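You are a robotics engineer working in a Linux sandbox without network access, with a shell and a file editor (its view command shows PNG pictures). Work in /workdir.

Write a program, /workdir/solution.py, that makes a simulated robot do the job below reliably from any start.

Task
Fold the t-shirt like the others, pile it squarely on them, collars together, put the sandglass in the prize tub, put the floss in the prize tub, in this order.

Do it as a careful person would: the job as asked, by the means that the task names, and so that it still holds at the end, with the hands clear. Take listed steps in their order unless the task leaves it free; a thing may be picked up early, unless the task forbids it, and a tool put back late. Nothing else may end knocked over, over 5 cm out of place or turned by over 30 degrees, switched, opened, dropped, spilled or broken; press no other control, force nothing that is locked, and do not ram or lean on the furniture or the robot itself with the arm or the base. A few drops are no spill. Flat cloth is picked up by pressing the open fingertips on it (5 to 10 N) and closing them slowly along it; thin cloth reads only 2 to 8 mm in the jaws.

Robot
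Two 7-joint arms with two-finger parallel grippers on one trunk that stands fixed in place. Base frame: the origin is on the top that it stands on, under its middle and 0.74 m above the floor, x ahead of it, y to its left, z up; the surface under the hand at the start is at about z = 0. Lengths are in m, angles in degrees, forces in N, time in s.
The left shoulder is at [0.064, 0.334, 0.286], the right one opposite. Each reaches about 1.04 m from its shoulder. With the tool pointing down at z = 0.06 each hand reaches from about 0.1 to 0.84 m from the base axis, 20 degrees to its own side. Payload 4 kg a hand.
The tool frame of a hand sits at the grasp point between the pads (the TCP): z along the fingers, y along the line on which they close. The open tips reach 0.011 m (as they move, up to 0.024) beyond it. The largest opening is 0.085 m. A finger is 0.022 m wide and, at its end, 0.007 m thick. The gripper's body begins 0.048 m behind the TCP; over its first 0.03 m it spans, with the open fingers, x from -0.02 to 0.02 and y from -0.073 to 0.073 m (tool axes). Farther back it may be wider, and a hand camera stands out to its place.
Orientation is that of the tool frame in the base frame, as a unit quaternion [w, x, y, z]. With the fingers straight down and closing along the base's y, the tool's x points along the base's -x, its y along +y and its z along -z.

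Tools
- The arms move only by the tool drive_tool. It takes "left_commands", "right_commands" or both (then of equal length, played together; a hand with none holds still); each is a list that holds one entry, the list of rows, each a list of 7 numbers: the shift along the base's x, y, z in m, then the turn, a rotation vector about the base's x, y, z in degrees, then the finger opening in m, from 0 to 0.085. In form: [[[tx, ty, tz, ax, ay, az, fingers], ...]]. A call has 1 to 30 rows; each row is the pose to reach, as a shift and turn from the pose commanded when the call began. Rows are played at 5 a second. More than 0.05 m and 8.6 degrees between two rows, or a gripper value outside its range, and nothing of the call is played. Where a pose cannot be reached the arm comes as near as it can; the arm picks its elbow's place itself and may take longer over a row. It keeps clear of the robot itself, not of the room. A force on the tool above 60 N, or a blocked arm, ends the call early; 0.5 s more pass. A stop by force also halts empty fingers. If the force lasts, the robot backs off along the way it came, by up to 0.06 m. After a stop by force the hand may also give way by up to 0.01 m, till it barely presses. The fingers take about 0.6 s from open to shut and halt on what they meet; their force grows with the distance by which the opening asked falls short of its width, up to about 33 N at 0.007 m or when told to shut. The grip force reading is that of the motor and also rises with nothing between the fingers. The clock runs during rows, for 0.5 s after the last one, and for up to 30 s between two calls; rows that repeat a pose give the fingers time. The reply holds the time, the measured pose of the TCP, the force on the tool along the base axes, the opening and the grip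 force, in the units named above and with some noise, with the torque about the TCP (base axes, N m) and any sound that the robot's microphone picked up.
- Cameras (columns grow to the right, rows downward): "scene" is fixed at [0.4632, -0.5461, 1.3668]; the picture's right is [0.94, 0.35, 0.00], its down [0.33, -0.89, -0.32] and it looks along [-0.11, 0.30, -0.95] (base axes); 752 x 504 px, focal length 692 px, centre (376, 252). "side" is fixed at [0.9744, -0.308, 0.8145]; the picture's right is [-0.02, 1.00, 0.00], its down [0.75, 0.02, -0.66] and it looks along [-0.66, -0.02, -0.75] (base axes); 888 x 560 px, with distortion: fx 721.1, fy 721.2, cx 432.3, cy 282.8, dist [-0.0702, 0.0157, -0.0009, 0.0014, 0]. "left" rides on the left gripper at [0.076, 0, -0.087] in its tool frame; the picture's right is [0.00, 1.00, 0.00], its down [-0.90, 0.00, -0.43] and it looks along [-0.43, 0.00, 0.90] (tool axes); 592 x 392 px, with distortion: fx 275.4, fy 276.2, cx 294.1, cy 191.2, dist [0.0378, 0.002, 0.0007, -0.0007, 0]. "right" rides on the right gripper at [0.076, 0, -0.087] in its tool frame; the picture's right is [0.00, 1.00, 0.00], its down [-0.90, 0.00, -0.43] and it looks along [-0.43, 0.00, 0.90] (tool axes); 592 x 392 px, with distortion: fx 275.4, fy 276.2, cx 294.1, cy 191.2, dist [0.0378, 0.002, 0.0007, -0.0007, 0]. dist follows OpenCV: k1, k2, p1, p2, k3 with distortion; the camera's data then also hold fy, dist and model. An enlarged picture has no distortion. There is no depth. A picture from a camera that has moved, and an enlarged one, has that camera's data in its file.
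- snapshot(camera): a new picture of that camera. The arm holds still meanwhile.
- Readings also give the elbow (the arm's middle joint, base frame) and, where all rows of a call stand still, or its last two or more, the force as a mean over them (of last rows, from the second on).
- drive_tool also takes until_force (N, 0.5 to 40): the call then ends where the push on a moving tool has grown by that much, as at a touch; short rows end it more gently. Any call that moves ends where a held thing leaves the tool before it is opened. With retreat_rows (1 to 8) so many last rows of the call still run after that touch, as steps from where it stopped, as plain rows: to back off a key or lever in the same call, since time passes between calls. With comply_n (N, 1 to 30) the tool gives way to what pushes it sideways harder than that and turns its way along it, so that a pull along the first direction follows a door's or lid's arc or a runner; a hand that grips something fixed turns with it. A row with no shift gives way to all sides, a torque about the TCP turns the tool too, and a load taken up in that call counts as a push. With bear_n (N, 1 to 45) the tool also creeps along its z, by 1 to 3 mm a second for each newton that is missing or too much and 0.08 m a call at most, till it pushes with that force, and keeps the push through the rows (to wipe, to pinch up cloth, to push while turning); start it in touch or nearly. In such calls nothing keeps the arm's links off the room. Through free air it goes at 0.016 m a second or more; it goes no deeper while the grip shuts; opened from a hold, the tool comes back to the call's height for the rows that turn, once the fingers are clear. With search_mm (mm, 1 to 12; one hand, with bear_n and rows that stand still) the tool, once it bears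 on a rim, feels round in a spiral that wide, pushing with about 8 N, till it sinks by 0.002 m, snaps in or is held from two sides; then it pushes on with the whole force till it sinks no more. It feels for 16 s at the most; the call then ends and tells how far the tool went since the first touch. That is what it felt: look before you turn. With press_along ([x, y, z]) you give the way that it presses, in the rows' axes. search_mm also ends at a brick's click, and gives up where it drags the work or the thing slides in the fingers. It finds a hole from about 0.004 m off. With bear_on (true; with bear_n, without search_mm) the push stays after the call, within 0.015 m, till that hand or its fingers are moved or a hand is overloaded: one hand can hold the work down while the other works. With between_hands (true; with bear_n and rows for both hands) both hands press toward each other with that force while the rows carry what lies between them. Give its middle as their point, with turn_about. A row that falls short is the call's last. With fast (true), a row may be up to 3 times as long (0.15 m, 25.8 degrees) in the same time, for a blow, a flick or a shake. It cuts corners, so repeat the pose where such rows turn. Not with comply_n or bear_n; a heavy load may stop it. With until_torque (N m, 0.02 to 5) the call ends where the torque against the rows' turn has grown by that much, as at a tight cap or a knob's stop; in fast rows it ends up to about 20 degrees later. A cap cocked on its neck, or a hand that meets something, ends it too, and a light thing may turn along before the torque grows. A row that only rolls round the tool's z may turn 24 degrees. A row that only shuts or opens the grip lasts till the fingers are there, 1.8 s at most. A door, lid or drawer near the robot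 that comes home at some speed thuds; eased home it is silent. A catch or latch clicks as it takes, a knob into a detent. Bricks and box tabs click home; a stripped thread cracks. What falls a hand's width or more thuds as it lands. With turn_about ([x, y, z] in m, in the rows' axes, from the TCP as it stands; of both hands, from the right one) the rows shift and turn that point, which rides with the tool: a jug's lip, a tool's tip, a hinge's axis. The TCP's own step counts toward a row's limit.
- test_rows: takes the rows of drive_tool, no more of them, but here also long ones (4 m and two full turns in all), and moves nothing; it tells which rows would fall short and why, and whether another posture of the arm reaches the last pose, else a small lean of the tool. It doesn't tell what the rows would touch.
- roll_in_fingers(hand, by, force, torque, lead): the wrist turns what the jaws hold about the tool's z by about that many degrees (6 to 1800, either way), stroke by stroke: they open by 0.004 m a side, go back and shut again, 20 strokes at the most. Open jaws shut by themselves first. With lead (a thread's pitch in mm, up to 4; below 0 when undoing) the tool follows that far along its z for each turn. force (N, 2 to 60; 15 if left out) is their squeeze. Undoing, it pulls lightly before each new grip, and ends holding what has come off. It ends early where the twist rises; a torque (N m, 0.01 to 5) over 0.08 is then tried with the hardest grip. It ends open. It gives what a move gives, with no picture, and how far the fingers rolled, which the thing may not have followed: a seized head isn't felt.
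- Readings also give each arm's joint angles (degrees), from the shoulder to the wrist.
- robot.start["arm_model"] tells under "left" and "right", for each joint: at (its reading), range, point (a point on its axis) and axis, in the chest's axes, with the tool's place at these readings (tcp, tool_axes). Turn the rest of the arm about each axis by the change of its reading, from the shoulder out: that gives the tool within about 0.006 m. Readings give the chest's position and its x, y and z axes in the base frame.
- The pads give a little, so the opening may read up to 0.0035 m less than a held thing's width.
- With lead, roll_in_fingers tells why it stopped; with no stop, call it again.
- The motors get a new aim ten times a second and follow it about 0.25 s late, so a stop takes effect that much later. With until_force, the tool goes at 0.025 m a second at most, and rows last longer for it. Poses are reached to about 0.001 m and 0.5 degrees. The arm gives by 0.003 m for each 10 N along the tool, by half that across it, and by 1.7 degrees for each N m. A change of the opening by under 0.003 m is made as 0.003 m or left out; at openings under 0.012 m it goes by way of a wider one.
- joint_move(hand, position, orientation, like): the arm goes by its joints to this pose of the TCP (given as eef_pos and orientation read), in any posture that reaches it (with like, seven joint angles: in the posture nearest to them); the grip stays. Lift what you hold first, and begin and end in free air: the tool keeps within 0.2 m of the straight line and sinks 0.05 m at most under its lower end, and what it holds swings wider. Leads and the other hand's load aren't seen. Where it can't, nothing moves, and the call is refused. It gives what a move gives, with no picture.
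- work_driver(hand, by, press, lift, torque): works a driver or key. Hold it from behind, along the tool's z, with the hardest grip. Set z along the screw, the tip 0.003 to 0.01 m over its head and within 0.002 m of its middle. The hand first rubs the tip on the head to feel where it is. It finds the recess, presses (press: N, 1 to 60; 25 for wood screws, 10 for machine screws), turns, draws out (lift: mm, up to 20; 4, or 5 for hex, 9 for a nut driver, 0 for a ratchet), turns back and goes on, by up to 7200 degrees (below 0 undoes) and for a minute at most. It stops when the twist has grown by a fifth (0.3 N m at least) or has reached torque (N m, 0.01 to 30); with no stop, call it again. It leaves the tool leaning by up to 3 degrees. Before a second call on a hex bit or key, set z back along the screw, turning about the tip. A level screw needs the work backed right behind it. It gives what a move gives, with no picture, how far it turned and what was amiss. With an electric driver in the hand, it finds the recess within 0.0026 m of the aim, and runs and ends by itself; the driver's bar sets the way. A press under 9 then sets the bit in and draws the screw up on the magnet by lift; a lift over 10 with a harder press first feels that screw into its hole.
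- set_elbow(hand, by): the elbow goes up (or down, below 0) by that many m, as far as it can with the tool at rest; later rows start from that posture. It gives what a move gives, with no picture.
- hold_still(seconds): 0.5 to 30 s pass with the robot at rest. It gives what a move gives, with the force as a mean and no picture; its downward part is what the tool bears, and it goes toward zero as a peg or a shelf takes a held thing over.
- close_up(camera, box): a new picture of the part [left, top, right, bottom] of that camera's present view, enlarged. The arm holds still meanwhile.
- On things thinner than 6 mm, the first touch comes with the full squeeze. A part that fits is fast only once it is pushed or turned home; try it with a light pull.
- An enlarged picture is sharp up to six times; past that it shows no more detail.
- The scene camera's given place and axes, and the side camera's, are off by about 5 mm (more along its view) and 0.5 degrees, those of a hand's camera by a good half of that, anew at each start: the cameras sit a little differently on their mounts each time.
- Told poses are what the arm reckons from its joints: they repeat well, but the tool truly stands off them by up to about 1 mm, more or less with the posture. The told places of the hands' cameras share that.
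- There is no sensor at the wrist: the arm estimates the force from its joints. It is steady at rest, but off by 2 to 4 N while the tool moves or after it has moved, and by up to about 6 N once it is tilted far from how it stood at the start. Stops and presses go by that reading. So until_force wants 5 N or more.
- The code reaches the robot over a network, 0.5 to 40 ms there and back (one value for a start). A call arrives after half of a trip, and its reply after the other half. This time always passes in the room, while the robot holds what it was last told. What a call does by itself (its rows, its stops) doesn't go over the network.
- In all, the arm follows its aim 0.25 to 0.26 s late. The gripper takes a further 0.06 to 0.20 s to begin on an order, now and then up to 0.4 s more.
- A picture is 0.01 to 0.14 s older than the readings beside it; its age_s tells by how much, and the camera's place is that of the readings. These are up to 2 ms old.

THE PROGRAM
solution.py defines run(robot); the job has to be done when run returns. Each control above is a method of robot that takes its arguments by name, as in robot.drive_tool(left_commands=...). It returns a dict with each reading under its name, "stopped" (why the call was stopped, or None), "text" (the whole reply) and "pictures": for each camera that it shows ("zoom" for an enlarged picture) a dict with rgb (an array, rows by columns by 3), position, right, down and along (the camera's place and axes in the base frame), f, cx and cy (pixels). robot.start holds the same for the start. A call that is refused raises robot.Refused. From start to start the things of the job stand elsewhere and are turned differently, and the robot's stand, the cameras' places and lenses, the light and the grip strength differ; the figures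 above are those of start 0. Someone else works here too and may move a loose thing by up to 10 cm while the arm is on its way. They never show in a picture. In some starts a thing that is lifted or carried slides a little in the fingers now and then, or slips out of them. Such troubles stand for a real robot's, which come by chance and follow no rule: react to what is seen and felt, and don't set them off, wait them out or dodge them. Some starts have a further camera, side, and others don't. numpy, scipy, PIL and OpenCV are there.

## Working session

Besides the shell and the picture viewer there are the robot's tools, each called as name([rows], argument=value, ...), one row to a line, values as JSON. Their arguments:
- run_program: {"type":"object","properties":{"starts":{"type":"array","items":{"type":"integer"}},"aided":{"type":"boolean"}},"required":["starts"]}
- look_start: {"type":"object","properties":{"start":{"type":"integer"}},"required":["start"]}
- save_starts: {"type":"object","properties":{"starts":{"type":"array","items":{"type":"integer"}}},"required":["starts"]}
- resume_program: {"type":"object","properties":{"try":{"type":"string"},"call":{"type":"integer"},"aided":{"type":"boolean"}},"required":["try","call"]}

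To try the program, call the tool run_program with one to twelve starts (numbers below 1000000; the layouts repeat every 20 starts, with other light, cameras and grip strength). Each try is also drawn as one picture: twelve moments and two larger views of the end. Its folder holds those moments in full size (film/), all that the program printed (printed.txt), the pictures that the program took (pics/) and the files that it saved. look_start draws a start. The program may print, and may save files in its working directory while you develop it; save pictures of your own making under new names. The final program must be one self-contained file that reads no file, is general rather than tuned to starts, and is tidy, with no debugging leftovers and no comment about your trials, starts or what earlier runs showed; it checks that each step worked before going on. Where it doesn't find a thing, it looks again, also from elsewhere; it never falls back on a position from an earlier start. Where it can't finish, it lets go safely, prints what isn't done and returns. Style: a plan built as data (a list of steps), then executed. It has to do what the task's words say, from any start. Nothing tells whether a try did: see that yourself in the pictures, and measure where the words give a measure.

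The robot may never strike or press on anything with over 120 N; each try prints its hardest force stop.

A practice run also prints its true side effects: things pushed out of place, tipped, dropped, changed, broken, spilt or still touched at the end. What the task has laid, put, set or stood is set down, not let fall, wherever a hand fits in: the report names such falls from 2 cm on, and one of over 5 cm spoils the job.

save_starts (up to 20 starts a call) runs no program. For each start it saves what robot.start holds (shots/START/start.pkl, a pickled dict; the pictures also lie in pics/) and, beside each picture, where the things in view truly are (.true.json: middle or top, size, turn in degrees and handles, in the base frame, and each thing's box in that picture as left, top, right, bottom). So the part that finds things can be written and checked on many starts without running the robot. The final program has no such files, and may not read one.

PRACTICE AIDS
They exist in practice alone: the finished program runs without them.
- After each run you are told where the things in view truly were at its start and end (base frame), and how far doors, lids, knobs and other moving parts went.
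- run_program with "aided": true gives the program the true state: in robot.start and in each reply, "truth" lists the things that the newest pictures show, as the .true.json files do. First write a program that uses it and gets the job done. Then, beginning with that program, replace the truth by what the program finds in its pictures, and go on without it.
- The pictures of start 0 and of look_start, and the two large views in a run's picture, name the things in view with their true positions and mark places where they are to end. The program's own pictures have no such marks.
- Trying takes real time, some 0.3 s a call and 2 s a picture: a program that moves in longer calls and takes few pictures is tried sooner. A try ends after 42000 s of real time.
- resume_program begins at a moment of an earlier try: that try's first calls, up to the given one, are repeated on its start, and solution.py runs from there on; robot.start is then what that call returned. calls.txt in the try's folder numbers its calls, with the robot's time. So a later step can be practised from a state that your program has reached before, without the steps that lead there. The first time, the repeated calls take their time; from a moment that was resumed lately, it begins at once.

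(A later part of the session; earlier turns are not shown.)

View /workdir/v/sc0.png

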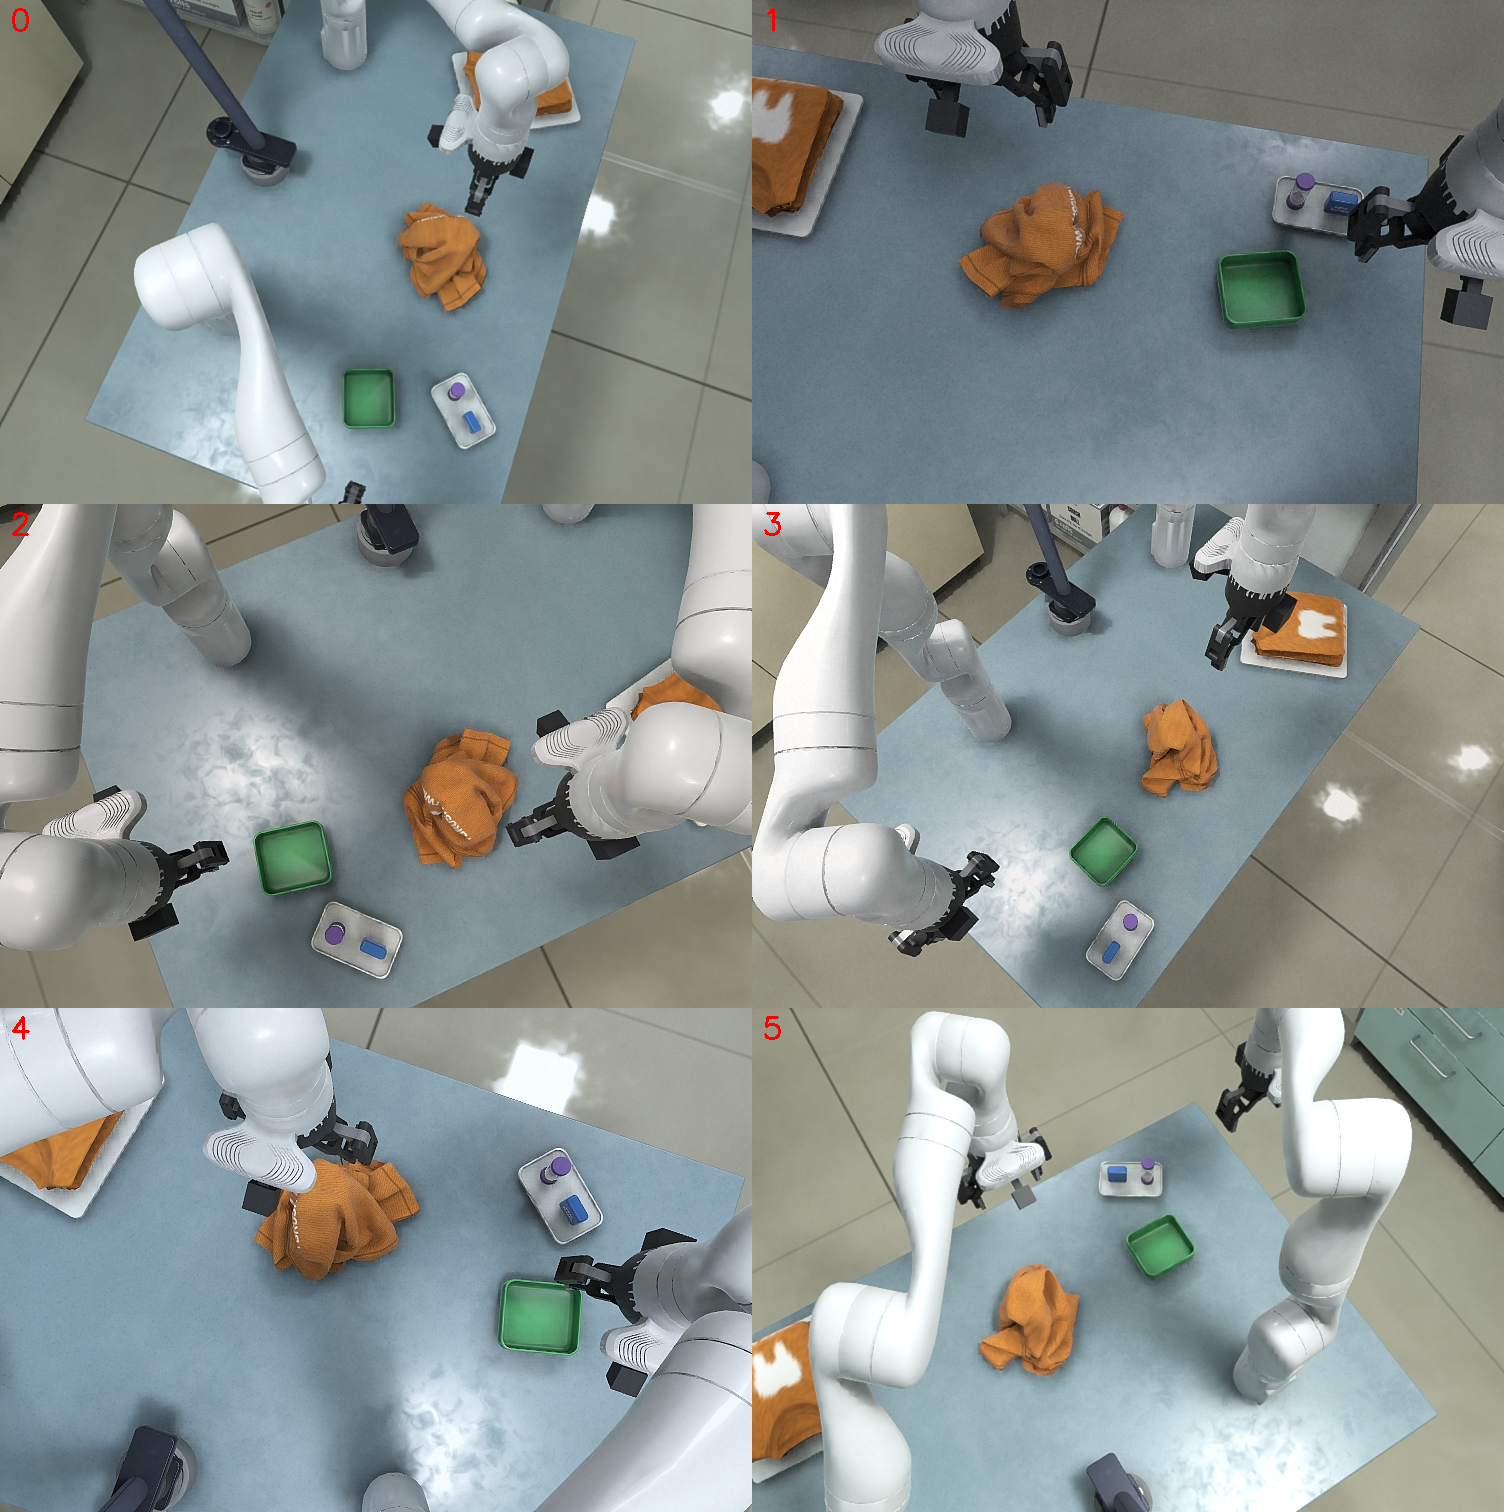

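View /workdir/v/sc1.png

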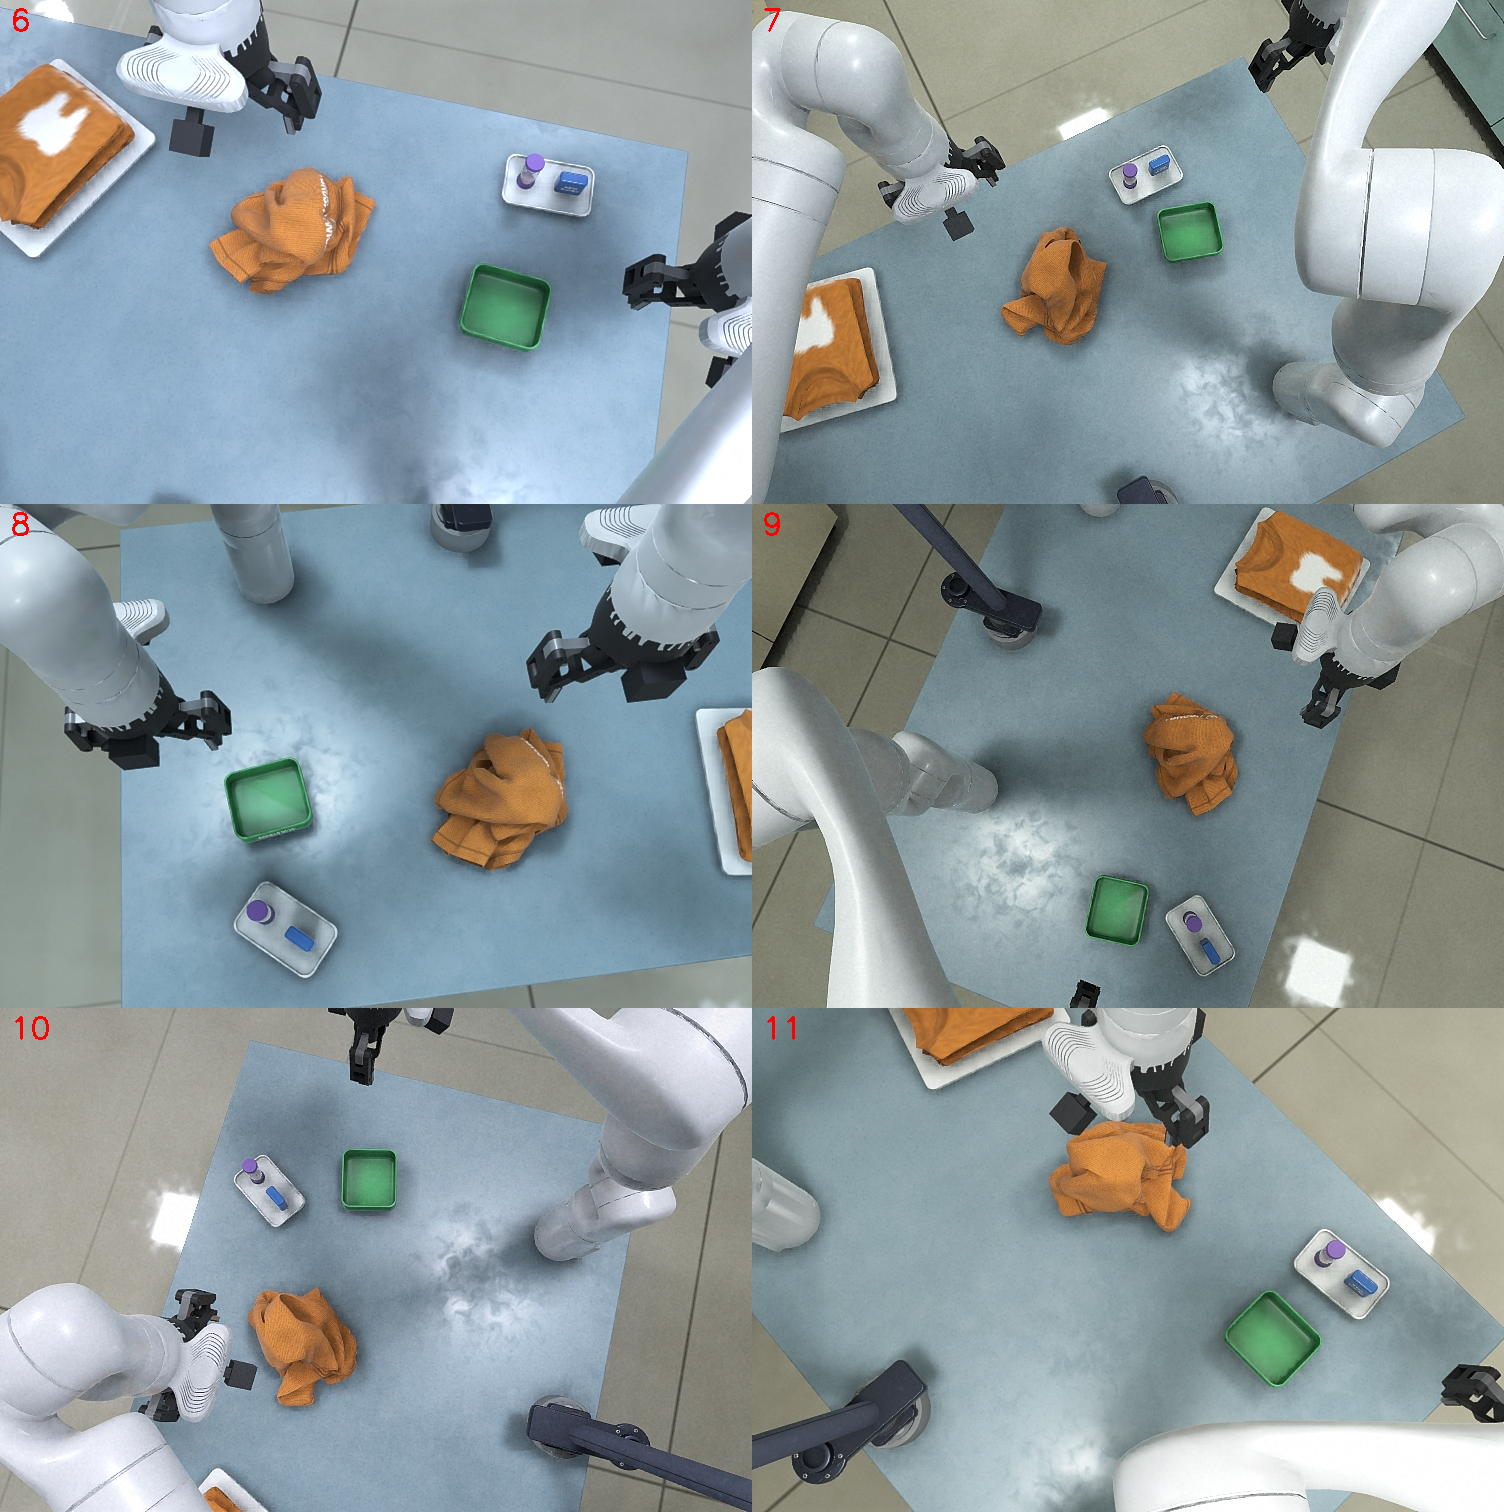

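View /workdir/v/sc2.png

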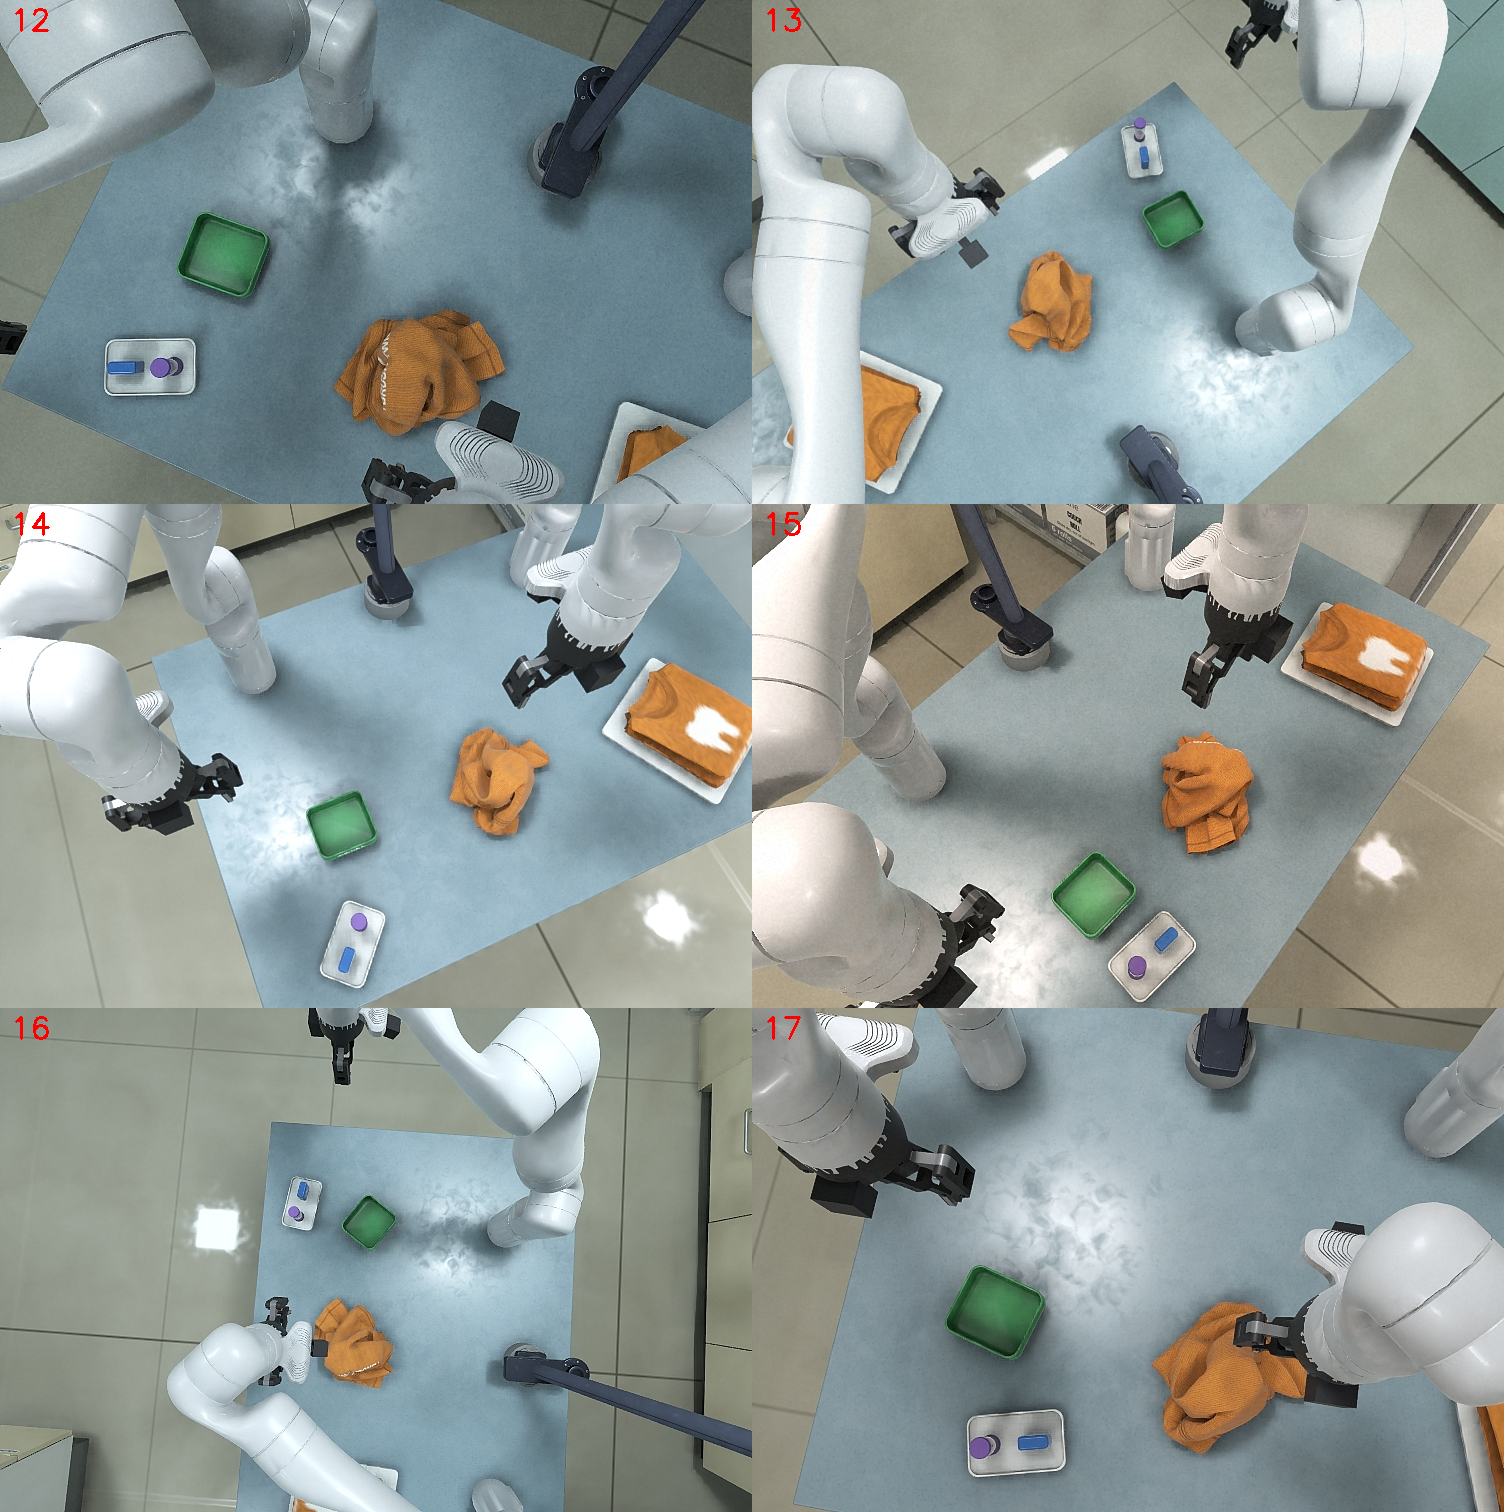

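```bash
cd /workdir; python3 -c "
import json,glob
for s in range(20):
    th={}
    for f in glob.glob(f'shots/{s}/pics/*.true.json'):
        for t in json.load(open(f))['things']:
            t.pop('box',None)
            th[t['name']+('T' if 'top' in t else '')]=t
    print('==',s)
    for k,t in sorted(th.items()):
        if k.endswith('T'): continue
        print('  ',' '.join(f'{v}' if a=='name' else f'{a}={v}' for a,v in t.items() if a not in ('tilt','foot_top_z','corners')))
"
```

```text
== 0
   floss centre=[0.582, -0.369, 0.027] size=[0.04, 0.018, 0.042] yaw=-43.0
   orange t-shirt centre=[0.423, -0.061, 0.032] top_z=0.111 own_corners=[[0.344, -0.065, 0.001], [0.416, -0.057, 0.001], [0.472, -0.159, 0.001], [0.368, 0.016, 0.001]] lies_open=0.2 neck=[0.507, -0.083, 0.005]
   prize tub centre=[0.384, -0.394, 0.019] size=[0.11, 0.1, 0.037] yaw=111.0
   sandglass centre=[0.536, -0.327, 0.041] size=[0.027, 0.027, 0.07] yaw=-43.0
   white gift tray centre=[0.561, -0.35, 0.006] size=[0.13, 0.08, 0.011] yaw=-43.0
== 1
   floss centre=[0.605, -0.385, 0.027] size=[0.04, 0.018, 0.042] yaw=-90.0
   orange t-shirt centre=[0.467, 0.021, 0.032] top_z=0.111 own_corners=[[0.546, 0.025, 0.001], [0.474, 0.017, 0.001], [0.418, 0.119, 0.001], [0.522, -0.056, 0.001]] lies_open=0.21 neck=[0.383, 0.043, 0.005]
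   prize tub centre=[0.454, -0.288, 0.019] size=[0.11, 0.1, 0.037] yaw=106.0
   sandglass centre=[0.606, -0.323, 0.041] size=[0.027, 0.027, 0.07] yaw=-90.0
   white gift tray centre=[0.605, -0.357, 0.006] size=[0.13, 0.08, 0.011] yaw=-90.0
== 2
   floss centre=[0.622, -0.3, 0.027] size=[0.04, 0.018, 0.042] yaw=43.0
   folded orange t-shirt centre=[0.524, 0.34, 0.041] size=[0.189, 0.229, 0.021] yaw=102.0
   orange t-shirt centre=[0.467, -0.079, 0.032] top_z=0.111 own_corners=[[0.546, -0.075, 0.001], [0.474, -0.083, 0.001], [0.418, 0.019, 0.001], [0.522, -0.156, 0.001]] lies_open=0.21 neck=[0.383, -0.057, 0.005]
   prize tub centre=[0.447, -0.36, 0.019] size=[0.11, 0.1, 0.037] yaw=78.0
   sandglass centre=[0.577, -0.342, 0.041] size=[0.027, 0.027, 0.07] yaw=43.0
   white gift tray centre=[0.602, -0.319, 0.006] size=[0.13, 0.08, 0.011] yaw=43.0
== 3
   floss centre=[0.585, -0.515, 0.027] size=[0.04, 0.018, 0.042] yaw=-84.0
   orange t-shirt centre=[0.42, -0.107, 0.035] top_z=0.117 own_corners=[[0.427, -0.063, 0.001], [0.447, -0.113, 0.002], [0.429, -0.223, 0.001], [0.362, -0.067, 0.001]] lies_open=0.19 neck=[0.419, -0.137, 0.056]
   prize tub centre=[0.45, -0.384, 0.019] size=[0.11, 0.1, 0.037] yaw=-93.0
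   sandglass centre=[0.579, -0.453, 0.041] size=[0.027, 0.027, 0.07] yaw=-84.0
   white gift tray centre=[0.582, -0.487, 0.006] size=[0.13, 0.08, 0.011] yaw=-84.0
== 4
   floss centre=[0.541, -0.436, 0.027] size=[0.04, 0.018, 0.042] yaw=-132.0
   orange t-shirt centre=[0.423, -0.111, 0.032] top_z=0.111 own_corners=[[0.344, -0.115, 0.001], [0.416, -0.107, 0.001], [0.472, -0.209, 0.001], [0.368, -0.034, 0.001]] lies_open=0.2 neck=[0.507, -0.133, 0.005]
   prize tub centre=[0.38, -0.437, 0.019] size=[0.11, 0.1, 0.037] yaw=104.0
   sandglass centre=[0.582, -0.39, 0.041] size=[0.027, 0.027, 0.07] yaw=-132.0
   white gift tray centre=[0.559, -0.415, 0.006] size=[0.13, 0.08, 0.011] yaw=-132.0
== 5
   floss centre=[0.548, -0.321, 0.027] size=[0.04, 0.018, 0.042] yaw=57.0
   orange t-shirt centre=[0.37, -0.033, 0.035] top_z=0.117 own_corners=[[0.363, -0.077, 0.001], [0.343, -0.027, 0.002], [0.361, 0.083, 0.001], [0.428, -0.073, 0.001]] lies_open=0.18 neck=[0.371, -0.003, 0.056]
   prize tub centre=[0.368, -0.311, 0.019] size=[0.11, 0.1, 0.037] yaw=89.0
   sandglass centre=[0.515, -0.373, 0.041] size=[0.027, 0.027, 0.07] yaw=57.0
   white gift tray centre=[0.533, -0.345, 0.006] size=[0.13, 0.08, 0.011] yaw=57.0
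== 6
   floss centre=[0.622, -0.398, 0.027] size=[0.04, 0.018, 0.042] yaw=-88.0
   orange t-shirt centre=[0.467, -0.029, 0.032] top_z=0.111 own_corners=[[0.546, -0.025, 0.001], [0.474, -0.033, 0.001], [0.418, 0.069, 0.001], [0.522, -0.106, 0.001]] lies_open=0.21 neck=[0.383, -0.007, 0.005]
   prize tub centre=[0.421, -0.337, 0.019] size=[0.11, 0.1, 0.037] yaw=87.0
   sandglass centre=[0.62, -0.336, 0.041] size=[0.027, 0.027, 0.07] yaw=-88.0
   white gift tray centre=[0.621, -0.37, 0.006] size=[0.13, 0.08, 0.011] yaw=-88.0
== 7
   floss centre=[0.538, -0.299, 0.027] size=[0.04, 0.018, 0.042] yaw=-90.0
   orange t-shirt centre=[0.42, -0.033, 0.035] top_z=0.117 own_corners=[[0.413, -0.077, 0.001], [0.393, -0.027, 0.002], [0.411, 0.083, 0.001], [0.478, -0.073, 0.001]] lies_open=0.18 neck=[0.421, -0.003, 0.056]
   prize tub centre=[0.397, -0.289, 0.019] size=[0.11, 0.1, 0.037] yaw=73.0
   sandglass centre=[0.539, -0.237, 0.041] size=[0.027, 0.027, 0.07] yaw=-90.0
   white gift tray centre=[0.539, -0.271, 0.006] size=[0.13, 0.08, 0.011] yaw=-90.0
== 8
   floss centre=[0.635, -0.321, 0.027] size=[0.04, 0.018, 0.042] yaw=50.0
   orange t-shirt centre=[0.473, -0.011, 0.032] top_z=0.111 own_corners=[[0.394, -0.015, 0.001], [0.466, -0.007, 0.001], [0.522, -0.109, 0.001], [0.418, 0.066, 0.001]] lies_open=0.2 neck=[0.557, -0.033, 0.005]
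   prize tub centre=[0.437, -0.35, 0.019] size=[0.11, 0.1, 0.037] yaw=99.0
   sandglass centre=[0.595, -0.368, 0.041] size=[0.027, 0.027, 0.07] yaw=50.0
   white gift tray centre=[0.617, -0.342, 0.006] size=[0.13, 0.08, 0.011] yaw=50.0
== 9
   floss centre=[0.576, -0.443, 0.027] size=[0.04, 0.018, 0.042] yaw=-38.0
   folded orange t-shirt centre=[0.492, 0.304, 0.02] size=[0.189, 0.229, 0.021] yaw=79.0
   orange t-shirt centre=[0.423, -0.111, 0.032] top_z=0.111 own_corners=[[0.344, -0.115, 0.001], [0.416, -0.107, 0.001], [0.472, -0.209, 0.001], [0.368, -0.034, 0.001]] lies_open=0.2 neck=[0.507, -0.133, 0.005]
   prize tub centre=[0.396, -0.437, 0.019] size=[0.11, 0.1, 0.037] yaw=99.0
   sandglass centre=[0.527, -0.405, 0.041] size=[0.027, 0.027, 0.07] yaw=-38.0
   white gift tray centre=[0.554, -0.426, 0.006] size=[0.13, 0.08, 0.011] yaw=-38.0
   white pile board centre=[0.492, 0.298, 0.005] size=[0.22, 0.25, 0.01] yaw=80.0
== 10
   floss centre=[0.579, -0.263, 0.027] size=[0.04, 0.018, 0.042] yaw=146.0
   orange t-shirt centre=[0.47, -0.033, 0.035] top_z=0.117 own_corners=[[0.463, -0.077, 0.001], [0.443, -0.027, 0.002], [0.461, 0.083, 0.001], [0.528, -0.073, 0.001]] lies_open=0.18 neck=[0.471, -0.003, 0.056]
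   prize tub centre=[0.425, -0.341, 0.019] size=[0.11, 0.1, 0.037] yaw=104.0
   sandglass centre=[0.63, -0.298, 0.041] size=[0.027, 0.027, 0.07] yaw=146.0
   white gift tray centre=[0.602, -0.279, 0.006] size=[0.13, 0.08, 0.011] yaw=146.0
== 11
   floss centre=[0.612, -0.319, 0.027] size=[0.04, 0.018, 0.042] yaw=-84.0
   orange t-shirt centre=[0.47, 0.043, 0.035] top_z=0.117 own_corners=[[0.477, 0.087, 0.001], [0.497, 0.037, 0.002], [0.479, -0.073, 0.001], [0.412, 0.083, 0.001]] lies_open=0.19 neck=[0.469, 0.013, 0.056]
   prize tub centre=[0.463, -0.288, 0.019] size=[0.11, 0.1, 0.037] yaw=92.0
   sandglass centre=[0.605, -0.257, 0.041] size=[0.027, 0.027, 0.07] yaw=-84.0
   white gift tray centre=[0.609, -0.291, 0.006] size=[0.13, 0.08, 0.011] yaw=-84.0
== 12
   floss centre=[0.526, -0.457, 0.027] size=[0.04, 0.018, 0.042] yaw=-66.0
   orange t-shirt centre=[0.367, -0.079, 0.032] top_z=0.111 own_corners=[[0.446, -0.075, 0.001], [0.374, -0.083, 0.001], [0.318, 0.019, 0.001], [0.422, -0.156, 0.001]] lies_open=0.21 neck=[0.283, -0.057, 0.005]
   prize tub centre=[0.327, -0.398, 0.019] size=[0.11, 0.1, 0.037] yaw=94.0
   sandglass centre=[0.501, -0.4, 0.041] size=[0.027, 0.027, 0.07] yaw=-66.0
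   white gift tray centre=[0.515, -0.431, 0.006] size=[0.13, 0.08, 0.011] yaw=-66.0
== 13
   floss centre=[0.506, -0.379, 0.027] size=[0.04, 0.018, 0.042] yaw=151.0
   orange t-shirt centre=[0.37, -0.033, 0.035] top_z=0.117 own_corners=[[0.363, -0.077, 0.001], [0.343, -0.027, 0.002], [0.361, 0.083, 0.001], [0.428, -0.073, 0.001]] lies_open=0.18 neck=[0.371, -0.003, 0.056]
   prize tub centre=[0.354, -0.339, 0.019] size=[0.11, 0.1, 0.037] yaw=80.0
   sandglass centre=[0.56, -0.409, 0.041] size=[0.027, 0.027, 0.07] yaw=151.0
   white gift tray centre=[0.531, -0.392, 0.006] size=[0.13, 0.08, 0.011] yaw=151.0
== 14
   floss centre=[0.653, -0.361, 0.027] size=[0.04, 0.018, 0.042] yaw=-43.0
   orange t-shirt centre=[0.47, 0.017, 0.035] top_z=0.117 own_corners=[[0.463, -0.027, 0.001], [0.443, 0.023, 0.002], [0.461, 0.133, 0.001], [0.528, -0.023, 0.001]] lies_open=0.18 neck=[0.471, 0.047, 0.056]
   prize tub centre=[0.436, -0.283, 0.019] size=[0.11, 0.1, 0.037] yaw=89.0
   sandglass centre=[0.607, -0.319, 0.041] size=[0.027, 0.027, 0.07] yaw=-43.0
   white gift tray centre=[0.632, -0.342, 0.006] size=[0.13, 0.08, 0.011] yaw=-43.0
== 15
   floss centre=[0.582, -0.267, 0.027] size=[0.04, 0.018, 0.042] yaw=83.0
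   orange t-shirt centre=[0.473, -0.011, 0.032] top_z=0.111 own_corners=[[0.394, -0.015, 0.001], [0.466, -0.007, 0.001], [0.522, -0.109, 0.001], [0.418, 0.066, 0.001]] lies_open=0.2 neck=[0.557, -0.033, 0.005]
   prize tub centre=[0.448, -0.286, 0.019] size=[0.11, 0.1, 0.037] yaw=86.0
   sandglass centre=[0.574, -0.329, 0.041] size=[0.027, 0.027, 0.07] yaw=83.0
   white gift tray centre=[0.578, -0.295, 0.006] size=[0.13, 0.08, 0.011] yaw=83.0
== 16
   floss centre=[0.575, -0.386, 0.027] size=[0.04, 0.018, 0.042] yaw=-98.0
   orange t-shirt centre=[0.423, -0.011, 0.032] top_z=0.111 own_corners=[[0.344, -0.015, 0.001], [0.416, -0.007, 0.001], [0.472, -0.109, 0.001], [0.368, 0.066, 0.001]] lies_open=0.2 neck=[0.507, -0.033, 0.005]
   prize tub centre=[0.405, -0.319, 0.019] size=[0.11, 0.1, 0.037] yaw=55.0
   sandglass centre=[0.585, -0.325, 0.041] size=[0.027, 0.027, 0.07] yaw=-98.0
   white gift tray centre=[0.58, -0.358, 0.006] size=[0.13, 0.08, 0.011] yaw=-98.0
== 17
   floss centre=[0.594, -0.161, 0.027] size=[0.04, 0.018, 0.042] yaw=104.0
   orange t-shirt centre=[0.47, 0.067, 0.035] top_z=0.117 own_corners=[[0.463, 0.023, 0.001], [0.443, 0.073, 0.002], [0.461, 0.183, 0.001], [0.528, 0.027, 0.001]] lies_open=0.18 neck=[0.471, 0.097, 0.056]
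   prize tub centre=[0.435, -0.248, 0.019] size=[0.11, 0.1, 0.037] yaw=74.0
   sandglass centre=[0.609, -0.221, 0.041] size=[0.027, 0.027, 0.07] yaw=104.0
   white gift tray centre=[0.601, -0.188, 0.006] size=[0.13, 0.08, 0.011] yaw=104.0
== 18
   floss centre=[0.641, -0.296, 0.027] size=[0.04, 0.018, 0.042] yaw=19.0
   orange t-shirt centre=[0.47, 0.043, 0.035] top_z=0.117 own_corners=[[0.477, 0.087, 0.001], [0.497, 0.037, 0.002], [0.479, -0.073, 0.001], [0.412, 0.083, 0.001]] lies_open=0.19 neck=[0.469, 0.013, 0.056]
   prize tub centre=[0.451, -0.251, 0.019] size=[0.11, 0.1, 0.037] yaw=79.0
   sandglass centre=[0.583, -0.316, 0.041] size=[0.027, 0.027, 0.07] yaw=19.0
   white gift tray centre=[0.615, -0.305, 0.006] size=[0.13, 0.08, 0.011] yaw=19.0
== 19
   floss centre=[0.609, -0.386, 0.027] size=[0.04, 0.018, 0.042] yaw=-140.0
   orange t-shirt centre=[0.47, 0.017, 0.035] top_z=0.117 own_corners=[[0.463, -0.027, 0.001], [0.443, 0.023, 0.002], [0.461, 0.133, 0.001], [0.528, -0.023, 0.001]] lies_open=0.18 neck=[0.471, 0.047, 0.056]
   prize tub centre=[0.456, -0.236, 0.019] size=[0.11, 0.1, 0.037] yaw=88.0
   sandglass centre=[0.656, -0.346, 0.041] size=[0.027, 0.027, 0.07] yaw=-140.0
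   white gift tray centre=[0.63, -0.368, 0.006] size=[0.13, 0.08, 0.011] yaw=-140.0
```

```bash
cd /workdir; mkdir -p dev; cat > dev/base.py <<'EOF'
import math
import time

import cv2
import numpy as np
from scipy import ndimage, optimize
from scipy.spatial.transform import Rotation as Rot, Slerp

HANDS = ("left", "right")
OPEN = 0.085
DOWN = Rot.from_quat([0, 1, 0, 0])


def tool_rot(yaw=0.0, lean=0.0, lean_dir=0.0):
    """Fingers down, turned by yaw about z; the tips then swing by lean toward lean_dir."""
    a = math.radians(lean_dir)
    axis = np.array([math.sin(a), -math.cos(a), 0.0])
    return Rot.from_rotvec(axis * math.radians(lean)) * Rot.from_euler("z", yaw, degrees=True) * DOWN


class Arms:
    def __init__(self, robot):
        self.robot = robot
        self.last = robot.start
        self.pos, self.rot, self.grip = {}, {}, {}
        for h in HANDS:
            self.sync(h)
            self.grip[h] = min(OPEN, self.last[h + "_opening"])
            if self.grip[h] < 0.012:
                self.grip[h] = 0.0

    def sync(self, h):
        w, x, y, z = self.last[h + "_orientation"]
        self.pos[h] = np.array(self.last[h + "_eef_pos"], float)
        self.rot[h] = Rot.from_quat([x, y, z, w])

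    def play(self, tracks, **opts):
        n = len(next(iter(tracks.values())))
        for i in range(0, n, 30):
            args = {}
            for h, track in tracks.items():
                args[h + "_commands"] = [[
                    [*map(float, p - self.pos[h]), *map(float, (r * self.rot[h].inv()).as_rotvec(degrees=True)), float(g)]
                    for p, r, g in track[i:i + 30]]]
            self.last = self.robot.drive_tool(**args, **opts)
            for h, track in tracks.items():
                p, r, g = track[i:i + 30][-1]
                self.pos[h], self.rot[h], self.grip[h] = p, r, g
                off = np.linalg.norm(np.array(self.last[h + "_eef_pos"]) - p)
                if self.last["stopped"] or "bear_n" in opts or off > 0.01:
                    self.sync(h)
            if self.last["stopped"]:
                break
        return self.last

    def path(self, *legs, step=0.04, turn=8.0, **opts):
        """Each leg: {hand: (pos, rot, grip)}; None keeps the value."""
        hands = [h for h in HANDS if any(h in leg for leg in legs)]
        now = {h: (self.pos[h], self.rot[h], self.grip[h]) for h in hands}
        tracks = {h: [] for h in hands}
        for leg in legs:
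            to, n = {}, leg.get("rows", 1)
            for h in hands:
                want = (tuple(leg.get(h, ())) + (None,) * 3)[:3]
                p, r, g = (a if b is None else b for a, b in zip(now[h], want))
                to[h] = (np.array(p, float), r, g)
                n = max(n, math.ceil(np.linalg.norm(to[h][0] - now[h][0]) / leg.get("step", step) - 1e-6),
                        math.ceil(math.degrees((r * now[h][1].inv()).magnitude()) / turn - 1e-6))
            for h in hands:
                (p0, r0, g0), (p1, r1, g1) = now[h], to[h]
                w = (r1 * r0.inv()).as_rotvec()
                for k in range(1, n + 1):
                    t = k / n
                    tracks[h].append((p0 + (p1 - p0) * t, Rot.from_rotvec(w * t) * r0, g0 + (g1 - g0) * t))
            now = to
        return self.play(tracks, **opts)

    def go(self, h, pos=None, rot=None, grip=None, rows=1, **opts):
        return self.path({h: (pos, rot, grip), "rows": rows}, **opts)
EOF
cat > dev/mk.sh <<'EOF'
#!/bin/bash
cat "$@" > /workdir/solution.py
EOF
chmod +x dev/mk.sh
cat > dev/e1.py <<'EOF'

def run(robot):
    import os, sys
    print(os.getcwd(), os.listdir('.'), dir(robot))
    A = Arms(robot)
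    t=time.time()
    r=A.path({'left':([0.42,0.31,0.30],tool_rot(0,25.4,180)),'right':([0.40,-0.11,0.32],tool_rot(0,25.4,180))})
    print(time.time()-t, r['text'], list(r), list(r['pictures']))
    print(r.get('truth'))
    for c in ('left','right','scene','side'):
        t=time.time()
        r=robot.snapshot(camera=c)
        print(c,time.time()-t, list(r['pictures']), r['clock'])
    t=time.time()
    r=robot.close_up(camera='left',box=[148,98,444,294])
    print(time.time()-t,{k:{a:(b if a!='rgb' else b.shape) for a,b in v.items()} for k,v in r['pictures'].items()})
    r=robot.close_up(camera='right',box=[148,98,444,294])
    print(r['text'])
EOF
dev/mk.sh dev/base.py dev/e1.py
```

```text
(no output)
```

run_program(starts=[9], aided=true)

```text
start 9: the program crashed; ended at 4 s after 2 calls; force stops 0; side effects: none; picture: runs/002_start9/film.png
truly, at the start (base frame, m): orange t-shirt middle [0.423, -0.111, 0.032], its own corners (two of the hem, then the upper outer ends) [[0.344, -0.115, 0.001], [0.416, -0.107, 0.001], [0.472, -0.209, 0.001], [0.368, -0.034, 0.001]], the middle of its top edge [0.507, -0.133, 0.005], 20% lying open; sandglass middle [0.527, -0.405, 0.041], turned -38.0 degrees; prize tub top [0.396, -0.437, 0.006], turned 99.0 degrees; floss middle [0.576, -0.443, 0.027], turned -38.0 degrees; prize tub middle [0.396, -0.437, 0.019], turned 99.0 degrees; white gift tray middle [0.554, -0.426, 0.006], turned -38.0 degrees; folded orange t-shirt middle [0.49, 0.302, 0.041], turned 82.0 degrees; folded orange t-shirt middle [0.492, 0.304, 0.02], turned 79.0 degrees; white pile board middle [0.492, 0.298, 0.005], turned 80.0 degrees
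truly, at the end (base frame, m): orange t-shirt middle [0.423, -0.111, 0.032], its own corners (two of the hem, then the upper outer ends) [[0.344, -0.115, 0.001], [0.416, -0.107, 0.001], [0.472, -0.209, 0.001], [0.368, -0.034, 0.001]], the middle of its top edge [0.507, -0.133, 0.005], 20% lying open; sandglass middle [0.527, -0.405, 0.041], turned -38.0 degrees; prize tub top [0.396, -0.437, 0.006], turned 99.0 degrees; floss middle [0.576, -0.443, 0.027], turned -38.0 degrees; folded orange t-shirt middle [0.49, 0.302, 0.041], turned 82.0 degrees; folded orange t-shirt middle [0.492, 0.304, 0.02], turned 79.0 degrees; white pile board middle [0.492, 0.298, 0.005], turned 80.0 degrees; prize tub middle [0.396, -0.437, 0.019], turned 99.0 degrees
.7, 117.0, -175.3]
right_elbow: [0.219, -0.092, 0.5938]
left joints allow a turn about the tool's z of: [50.0, -360.0]
right joints allow a turn about the tool's z of: [0.0, -360.0]
chest position: [-0.0002, -0.0002, 0.2859]
chest axes: [[1.0, 0.0, 0.0], [0.0, 1.0, 0.0], [0.0, 0.0, 1.0]] ['stopped', 'text', 'clock', 'left_eef_pos', 'left_orientation', 'left_ft_force', 'left_ft_torque', 'left_opening', 'left_finger_force', 'left_joint angles', 'left_elbow', 'right_eef_pos', 'right_orientation', 'right_ft_force', 'right_ft_torque', 'right_opening', 'right_finger_force', 'right_joint angles', 'right_elbow', "left joints allow a turn about the tool's z of", "right joints allow a turn about the tool's z of", 'chest position', 'chest axes', 'truth', 'pictures'] []
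[{'name': 'orange t-shirt', 'centre': [0.423, -0.111, 0.032], 'corners': [[0.352, -0.011, 0.004], [0.322, -0.06, 0.004], [0.471, -0.228, 0.008], [0.522, -0.155, 0.002]], 'top_z': 0.111, 'own_corners': [[0.344, -0.115, 0.001], [0.416, -0.107, 0.001], [0.472, -0.209, 0.001], [0.368, -0.034, 0.001]], 'lies_open': 0.2, 'neck': [0.507, -0.133, 0.005]}, {'name': 'sandglass', 'centre': [0.527, -0.405, 0.041], 'size': [0.027, 0.027, 0.07], 'yaw': -38.0, 'tilt': 0, 'foot_top_z': [0.006, 0.076]}, {'name': 'prize tub', 'top': [0.396, -0.437, 0.006], 'size': [0.104, 0.094], 'yaw': 99.0}, {'name': 'floss', 'centre': [0.576, -0.443, 0.027], 'size': [0.04, 0.018, 0.042], 'yaw': -38.0, 'tilt': 0, 'foot_top_z': [0.006, 0.048]}, {'name': 'folded orange t-shirt', 'centre': [0.49, 0.302, 0.041], 'size': [0.189, 0.229, 0.021], 'yaw': 82.0, 'tilt': 0, 'foot_top_z': [0.031, 0.052]}, {'name': 'folded orange t-shirt', 'centre': [0.492, 0.304, 0.02], 'size': [0.189, 0.229, 0.021], 'yaw': 79.0, 'tilt': 0, 'foot_top_z': [0.008, 0.032]}, {'name': 'white pile board', 'centre': [0.492, 0.298, 0.005], 'size': [0.22, 0.25, 0.01], 'yaw': 80.0, 'tilt': 0, 'foot_top_z': [0.0, 0.01]}, {'name': 'prize tub', 'centre': [0.396, -0.437, 0.019], 'size': [0.11, 0.1, 0.037], 'yaw': 99.0, 'tilt': 0, 'foot_top_z': [0.0, 0.037]}]
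Traceback (most recent call last):
  File "solution.py", line 92, in run
    print(c,time.time()-t, list(r['pictures']), r['clock'])
                                                ~^^^^^^^^^
KeyError: 'clock'
```

```bash
cd /workdir; ls -R runs/002_start9 | head -40; head -c 1500 runs/002_start9/printed.txt; cat runs/002_start9/calls.txt; sed -i "s/, r\['clock'\])/, list(r))/; /print(r.get('truth'))/d; s/print(time.time()-t, r\['text'\], list(r), list(r\['pictures'\]))/print(time.time()-t)/" dev/e1.py; dev/mk.sh dev/base.py dev/e1.py
```

```text
runs/002_start9:
calls.txt
film
film.png
pics
printed.txt
solution.py

runs/002_start9/film:
00_0s.png
01_0s.png
02_0s.png
03_0s.png
04_0s.png
05_0s.png
06_4s.png
07_4s.png
08_4s.png
09_4s.png
10_4s.png
11_4s.png

runs/002_start9/pics:
000_left.json
000_left.png
000_right.json
000_right.png
000_scene.json
000_scene.png
000_side.json
000_side.png
002_left.json
002_left.png
/workdir/runs/002_start9 ['.link', 'solution.py', 'printed.txt', 'pics'] ['Refused', '__class__', '__copy__', '__deepcopy__', '__delattr__', '__dict__', '__dir__', '__doc__', '__eq__', '__firstlineno__', '__format__', '__ge__', '__getattr__', '__getattribute__', '__getstate__', '__gt__', '__hash__', '__init__', '__init_subclass__', '__le__', '__lt__', '__module__', '__ne__', '__new__', '__reduce__', '__reduce_ex__', '__repr__', '__setattr__', '__sizeof__', '__static_attributes__', '__str__', '__subclasshook__', '__weakref__', '_answer', '_n', 'start']
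3.612169027328491 clock: 3.7
left_eef_pos: [0.4203, 0.3091, 0.3004]
left_orientation: [-0.219, 0.001, 0.976, 0.001]
left_ft_force: [-1.0, -0.9, -1.9]
left_ft_torque: [-0.15, -0.04, -0.2]
left_opening: 0.0852
left_finger_force: 0.1
left_joint angles: [-10.2, 28.5, -20.6, 77.6, 5.5, 100.6, 169.7]
left_elbow: [0.2538, 0.3711, 0.6568]
right_eef_pos: [0.4003, -0.1106, 0.3201]
right_orientation: [-0.22, 0.0, 0.976, -0.002]
right_ft_force: [0.2, -0.1, 0.5]
right_ft_torque: [0.1, 0.07, 0.22]
right_opening: 0.0852
right_finger_force: 0.0
right_joint angles: [58.1, 42.0, 69.8, 70.5, -36.7, 117.0, -175.3]
right_elbow: [0.219, -0.092, 0.5938]
left joints allow a turn about the tool's z of: [50.0, -360.0]
right joints allow a turn about the tool's z of: [0.0, -360.0]
chest position: [-0.0002, -0.0002, 0.2859]
chest axes: [[1.0, 0.0, 0.0], [0.0, 1.0, 0.0], [0.0, 0.0, 1.0]] ['stopped', 'text', 'clock', 'left_eef_pos', 'left_orientation', 'left1 3.7 s drive_tool
2 3.7 s snapshot
```

run_program(starts=[9], aided=true)

```text
start 9: the program ran to its end; ended at 4 s after 7 calls; force stops 0; side effects: none; picture: runs/003_start9/film.png
truly, at the start (base frame, m): orange t-shirt middle [0.423, -0.111, 0.032], its own corners (two of the hem, then the upper outer ends) [[0.344, -0.115, 0.001], [0.416, -0.107, 0.001], [0.472, -0.209, 0.001], [0.368, -0.034, 0.001]], the middle of its top edge [0.507, -0.133, 0.005], 20% lying open; sandglass middle [0.527, -0.405, 0.041], turned -38.0 degrees; prize tub top [0.396, -0.437, 0.006], turned 99.0 degrees; floss middle [0.576, -0.443, 0.027], turned -38.0 degrees; prize tub middle [0.396, -0.437, 0.019], turned 99.0 degrees; white gift tray middle [0.554, -0.426, 0.006], turned -38.0 degrees; folded orange t-shirt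 middle [0.49, 0.302, 0.041], turned 82.0 degrees; folded orange t-shirt middle [0.492, 0.304, 0.02], turned 79.0 degrees; white pile board middle [0.492, 0.298, 0.005], turned 80.0 degrees
truly, at the end (base frame, m): orange t-shirt middle [0.423, -0.111, 0.032], its own corners (two of the hem, then the upper outer ends) [[0.344, -0.115, 0.001], [0.416, -0.107, 0.001], [0.472, -0.209, 0.001], [0.368, -0.034, 0.001]], the middle of its top edge [0.507, -0.133, 0.005], 20% lying open; sandglass middle [0.527, -0.405, 0.041], turned -38.0 degrees; prize tub top [0.396, -0.437, 0.006], turned 99.0 degrees; floss middle [0.576, -0.443, 0.027], turned -38.0 degrees; folded orange t-shirt middle [0.49, 0.302, 0.041], turned 82.0 degrees; folded orange t-shirt middle [0.492, 0.304, 0.02], turned 79.0 degrees; white pile board middle [0.492, 0.298, 0.005], turned 80.0 degrees; prize tub middle [0.396, -0.437, 0.019], turned 99.0 degrees
/workdir/runs/003_start9 ['.link', 'solution.py', 'printed.txt', 'pics'] ['Refused', '__class__', '__copy__', '__deepcopy__', '__delattr__', '__dict__', '__dir__', '__doc__', '__eq__', '__firstlineno__', '__format__', '__ge__', '__getattr__', '__getattribute__', '__getstate__', '__gt__', '__hash__', '__init__', '__init_subclass__', '__le__', '__lt__', '__module__', '__ne__', '__new__', '__reduce__', '__reduce_ex__', '__repr__', '__setattr__', '__sizeof__', '__static_attributes__', '__str__', '__subclasshook__', '__weakref__', '_answer', '_n', 'start']
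3.4652130603790283
left 0.6781024932861328 ['left'] ['stopped', 'text', 'taken', 'truth', 'pictures']
right 0.508925199508667 ['right'] ['stopped', 'text', 'taken', 'truth', 'pictures']
scene 0.8084321022033691 ['scene'] ['stopped', 'text', 'taken', 'truth', 'pictures']
side 1.0530669689178467 ['side'] ['stopped', 'text', 'taken', 'truth', 'pictures']
0.5352461338043213 {'zoom': {'position': array([0.3875, 0.3082, 0.4119]), 'right': array([2.6e-03, 1.0e+00, 7.0e-04]), 'down': array([ 1.    , -0.0026,  0.0028]), 'along': array([ 2.8e-03,  7.0e-04, -1.0e+00]), 'f': 555.6, 'cx': 291.9, 'cy': 186.8, 'age_s': 0.045, 'rgb': (393, 592, 3)}}
2.02 times; it has an f, cx and cy of its own
```

```bash
cd /workdir; ls runs/003_start9/pics; cat > dev/mont.py <<'EOF'
import sys,cv2,numpy as np,os
def mont(files,out,cols=2,w=None):
    ims=[cv2.imread(f) if isinstance(f,str) else f for f in files]
    w=w or max(i.shape[1] for i in ims)
    ims=[cv2.resize(i,(w,int(i.shape[0]*w/i.shape[1])),interpolation=cv2.INTER_AREA) for i in ims]
    h=max(i.shape[0] for i in ims)
    ims=[np.vstack([i,np.zeros((h-i.shape[0],w,3),np.uint8)]) for i in ims]
    for i,f in zip(ims,files):
        if isinstance(f,str): cv2.putText(i,os.path.basename(f)[:-4],(4,14),0,0.45,(0,0,255),1)
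    while len(ims)%cols: ims.append(ims[0]*0)
    cv2.imwrite(out,np.vstack([np.hstack(ims[i:i+cols]) for i in range(0,len(ims),cols)]))
if __name__=='__main__':
    mont(sys.argv[3:],'/workdir/v/m.png',int(sys.argv[1]),int(sys.argv[2]))
EOF
python3 dev/mont.py 2 592 runs/003_start9/pics/00[2367]*.png
```

```text
000_left.json
000_left.png
000_right.json
000_right.png
000_scene.json
000_scene.png
000_side.json
000_side.png
002_left.json
002_left.png
003_right.json
003_right.png
004_scene.json
004_scene.png
005_side.json
005_side.png
006_zoom.json
006_zoom.png
007_zoom.json
007_zoom.png
```

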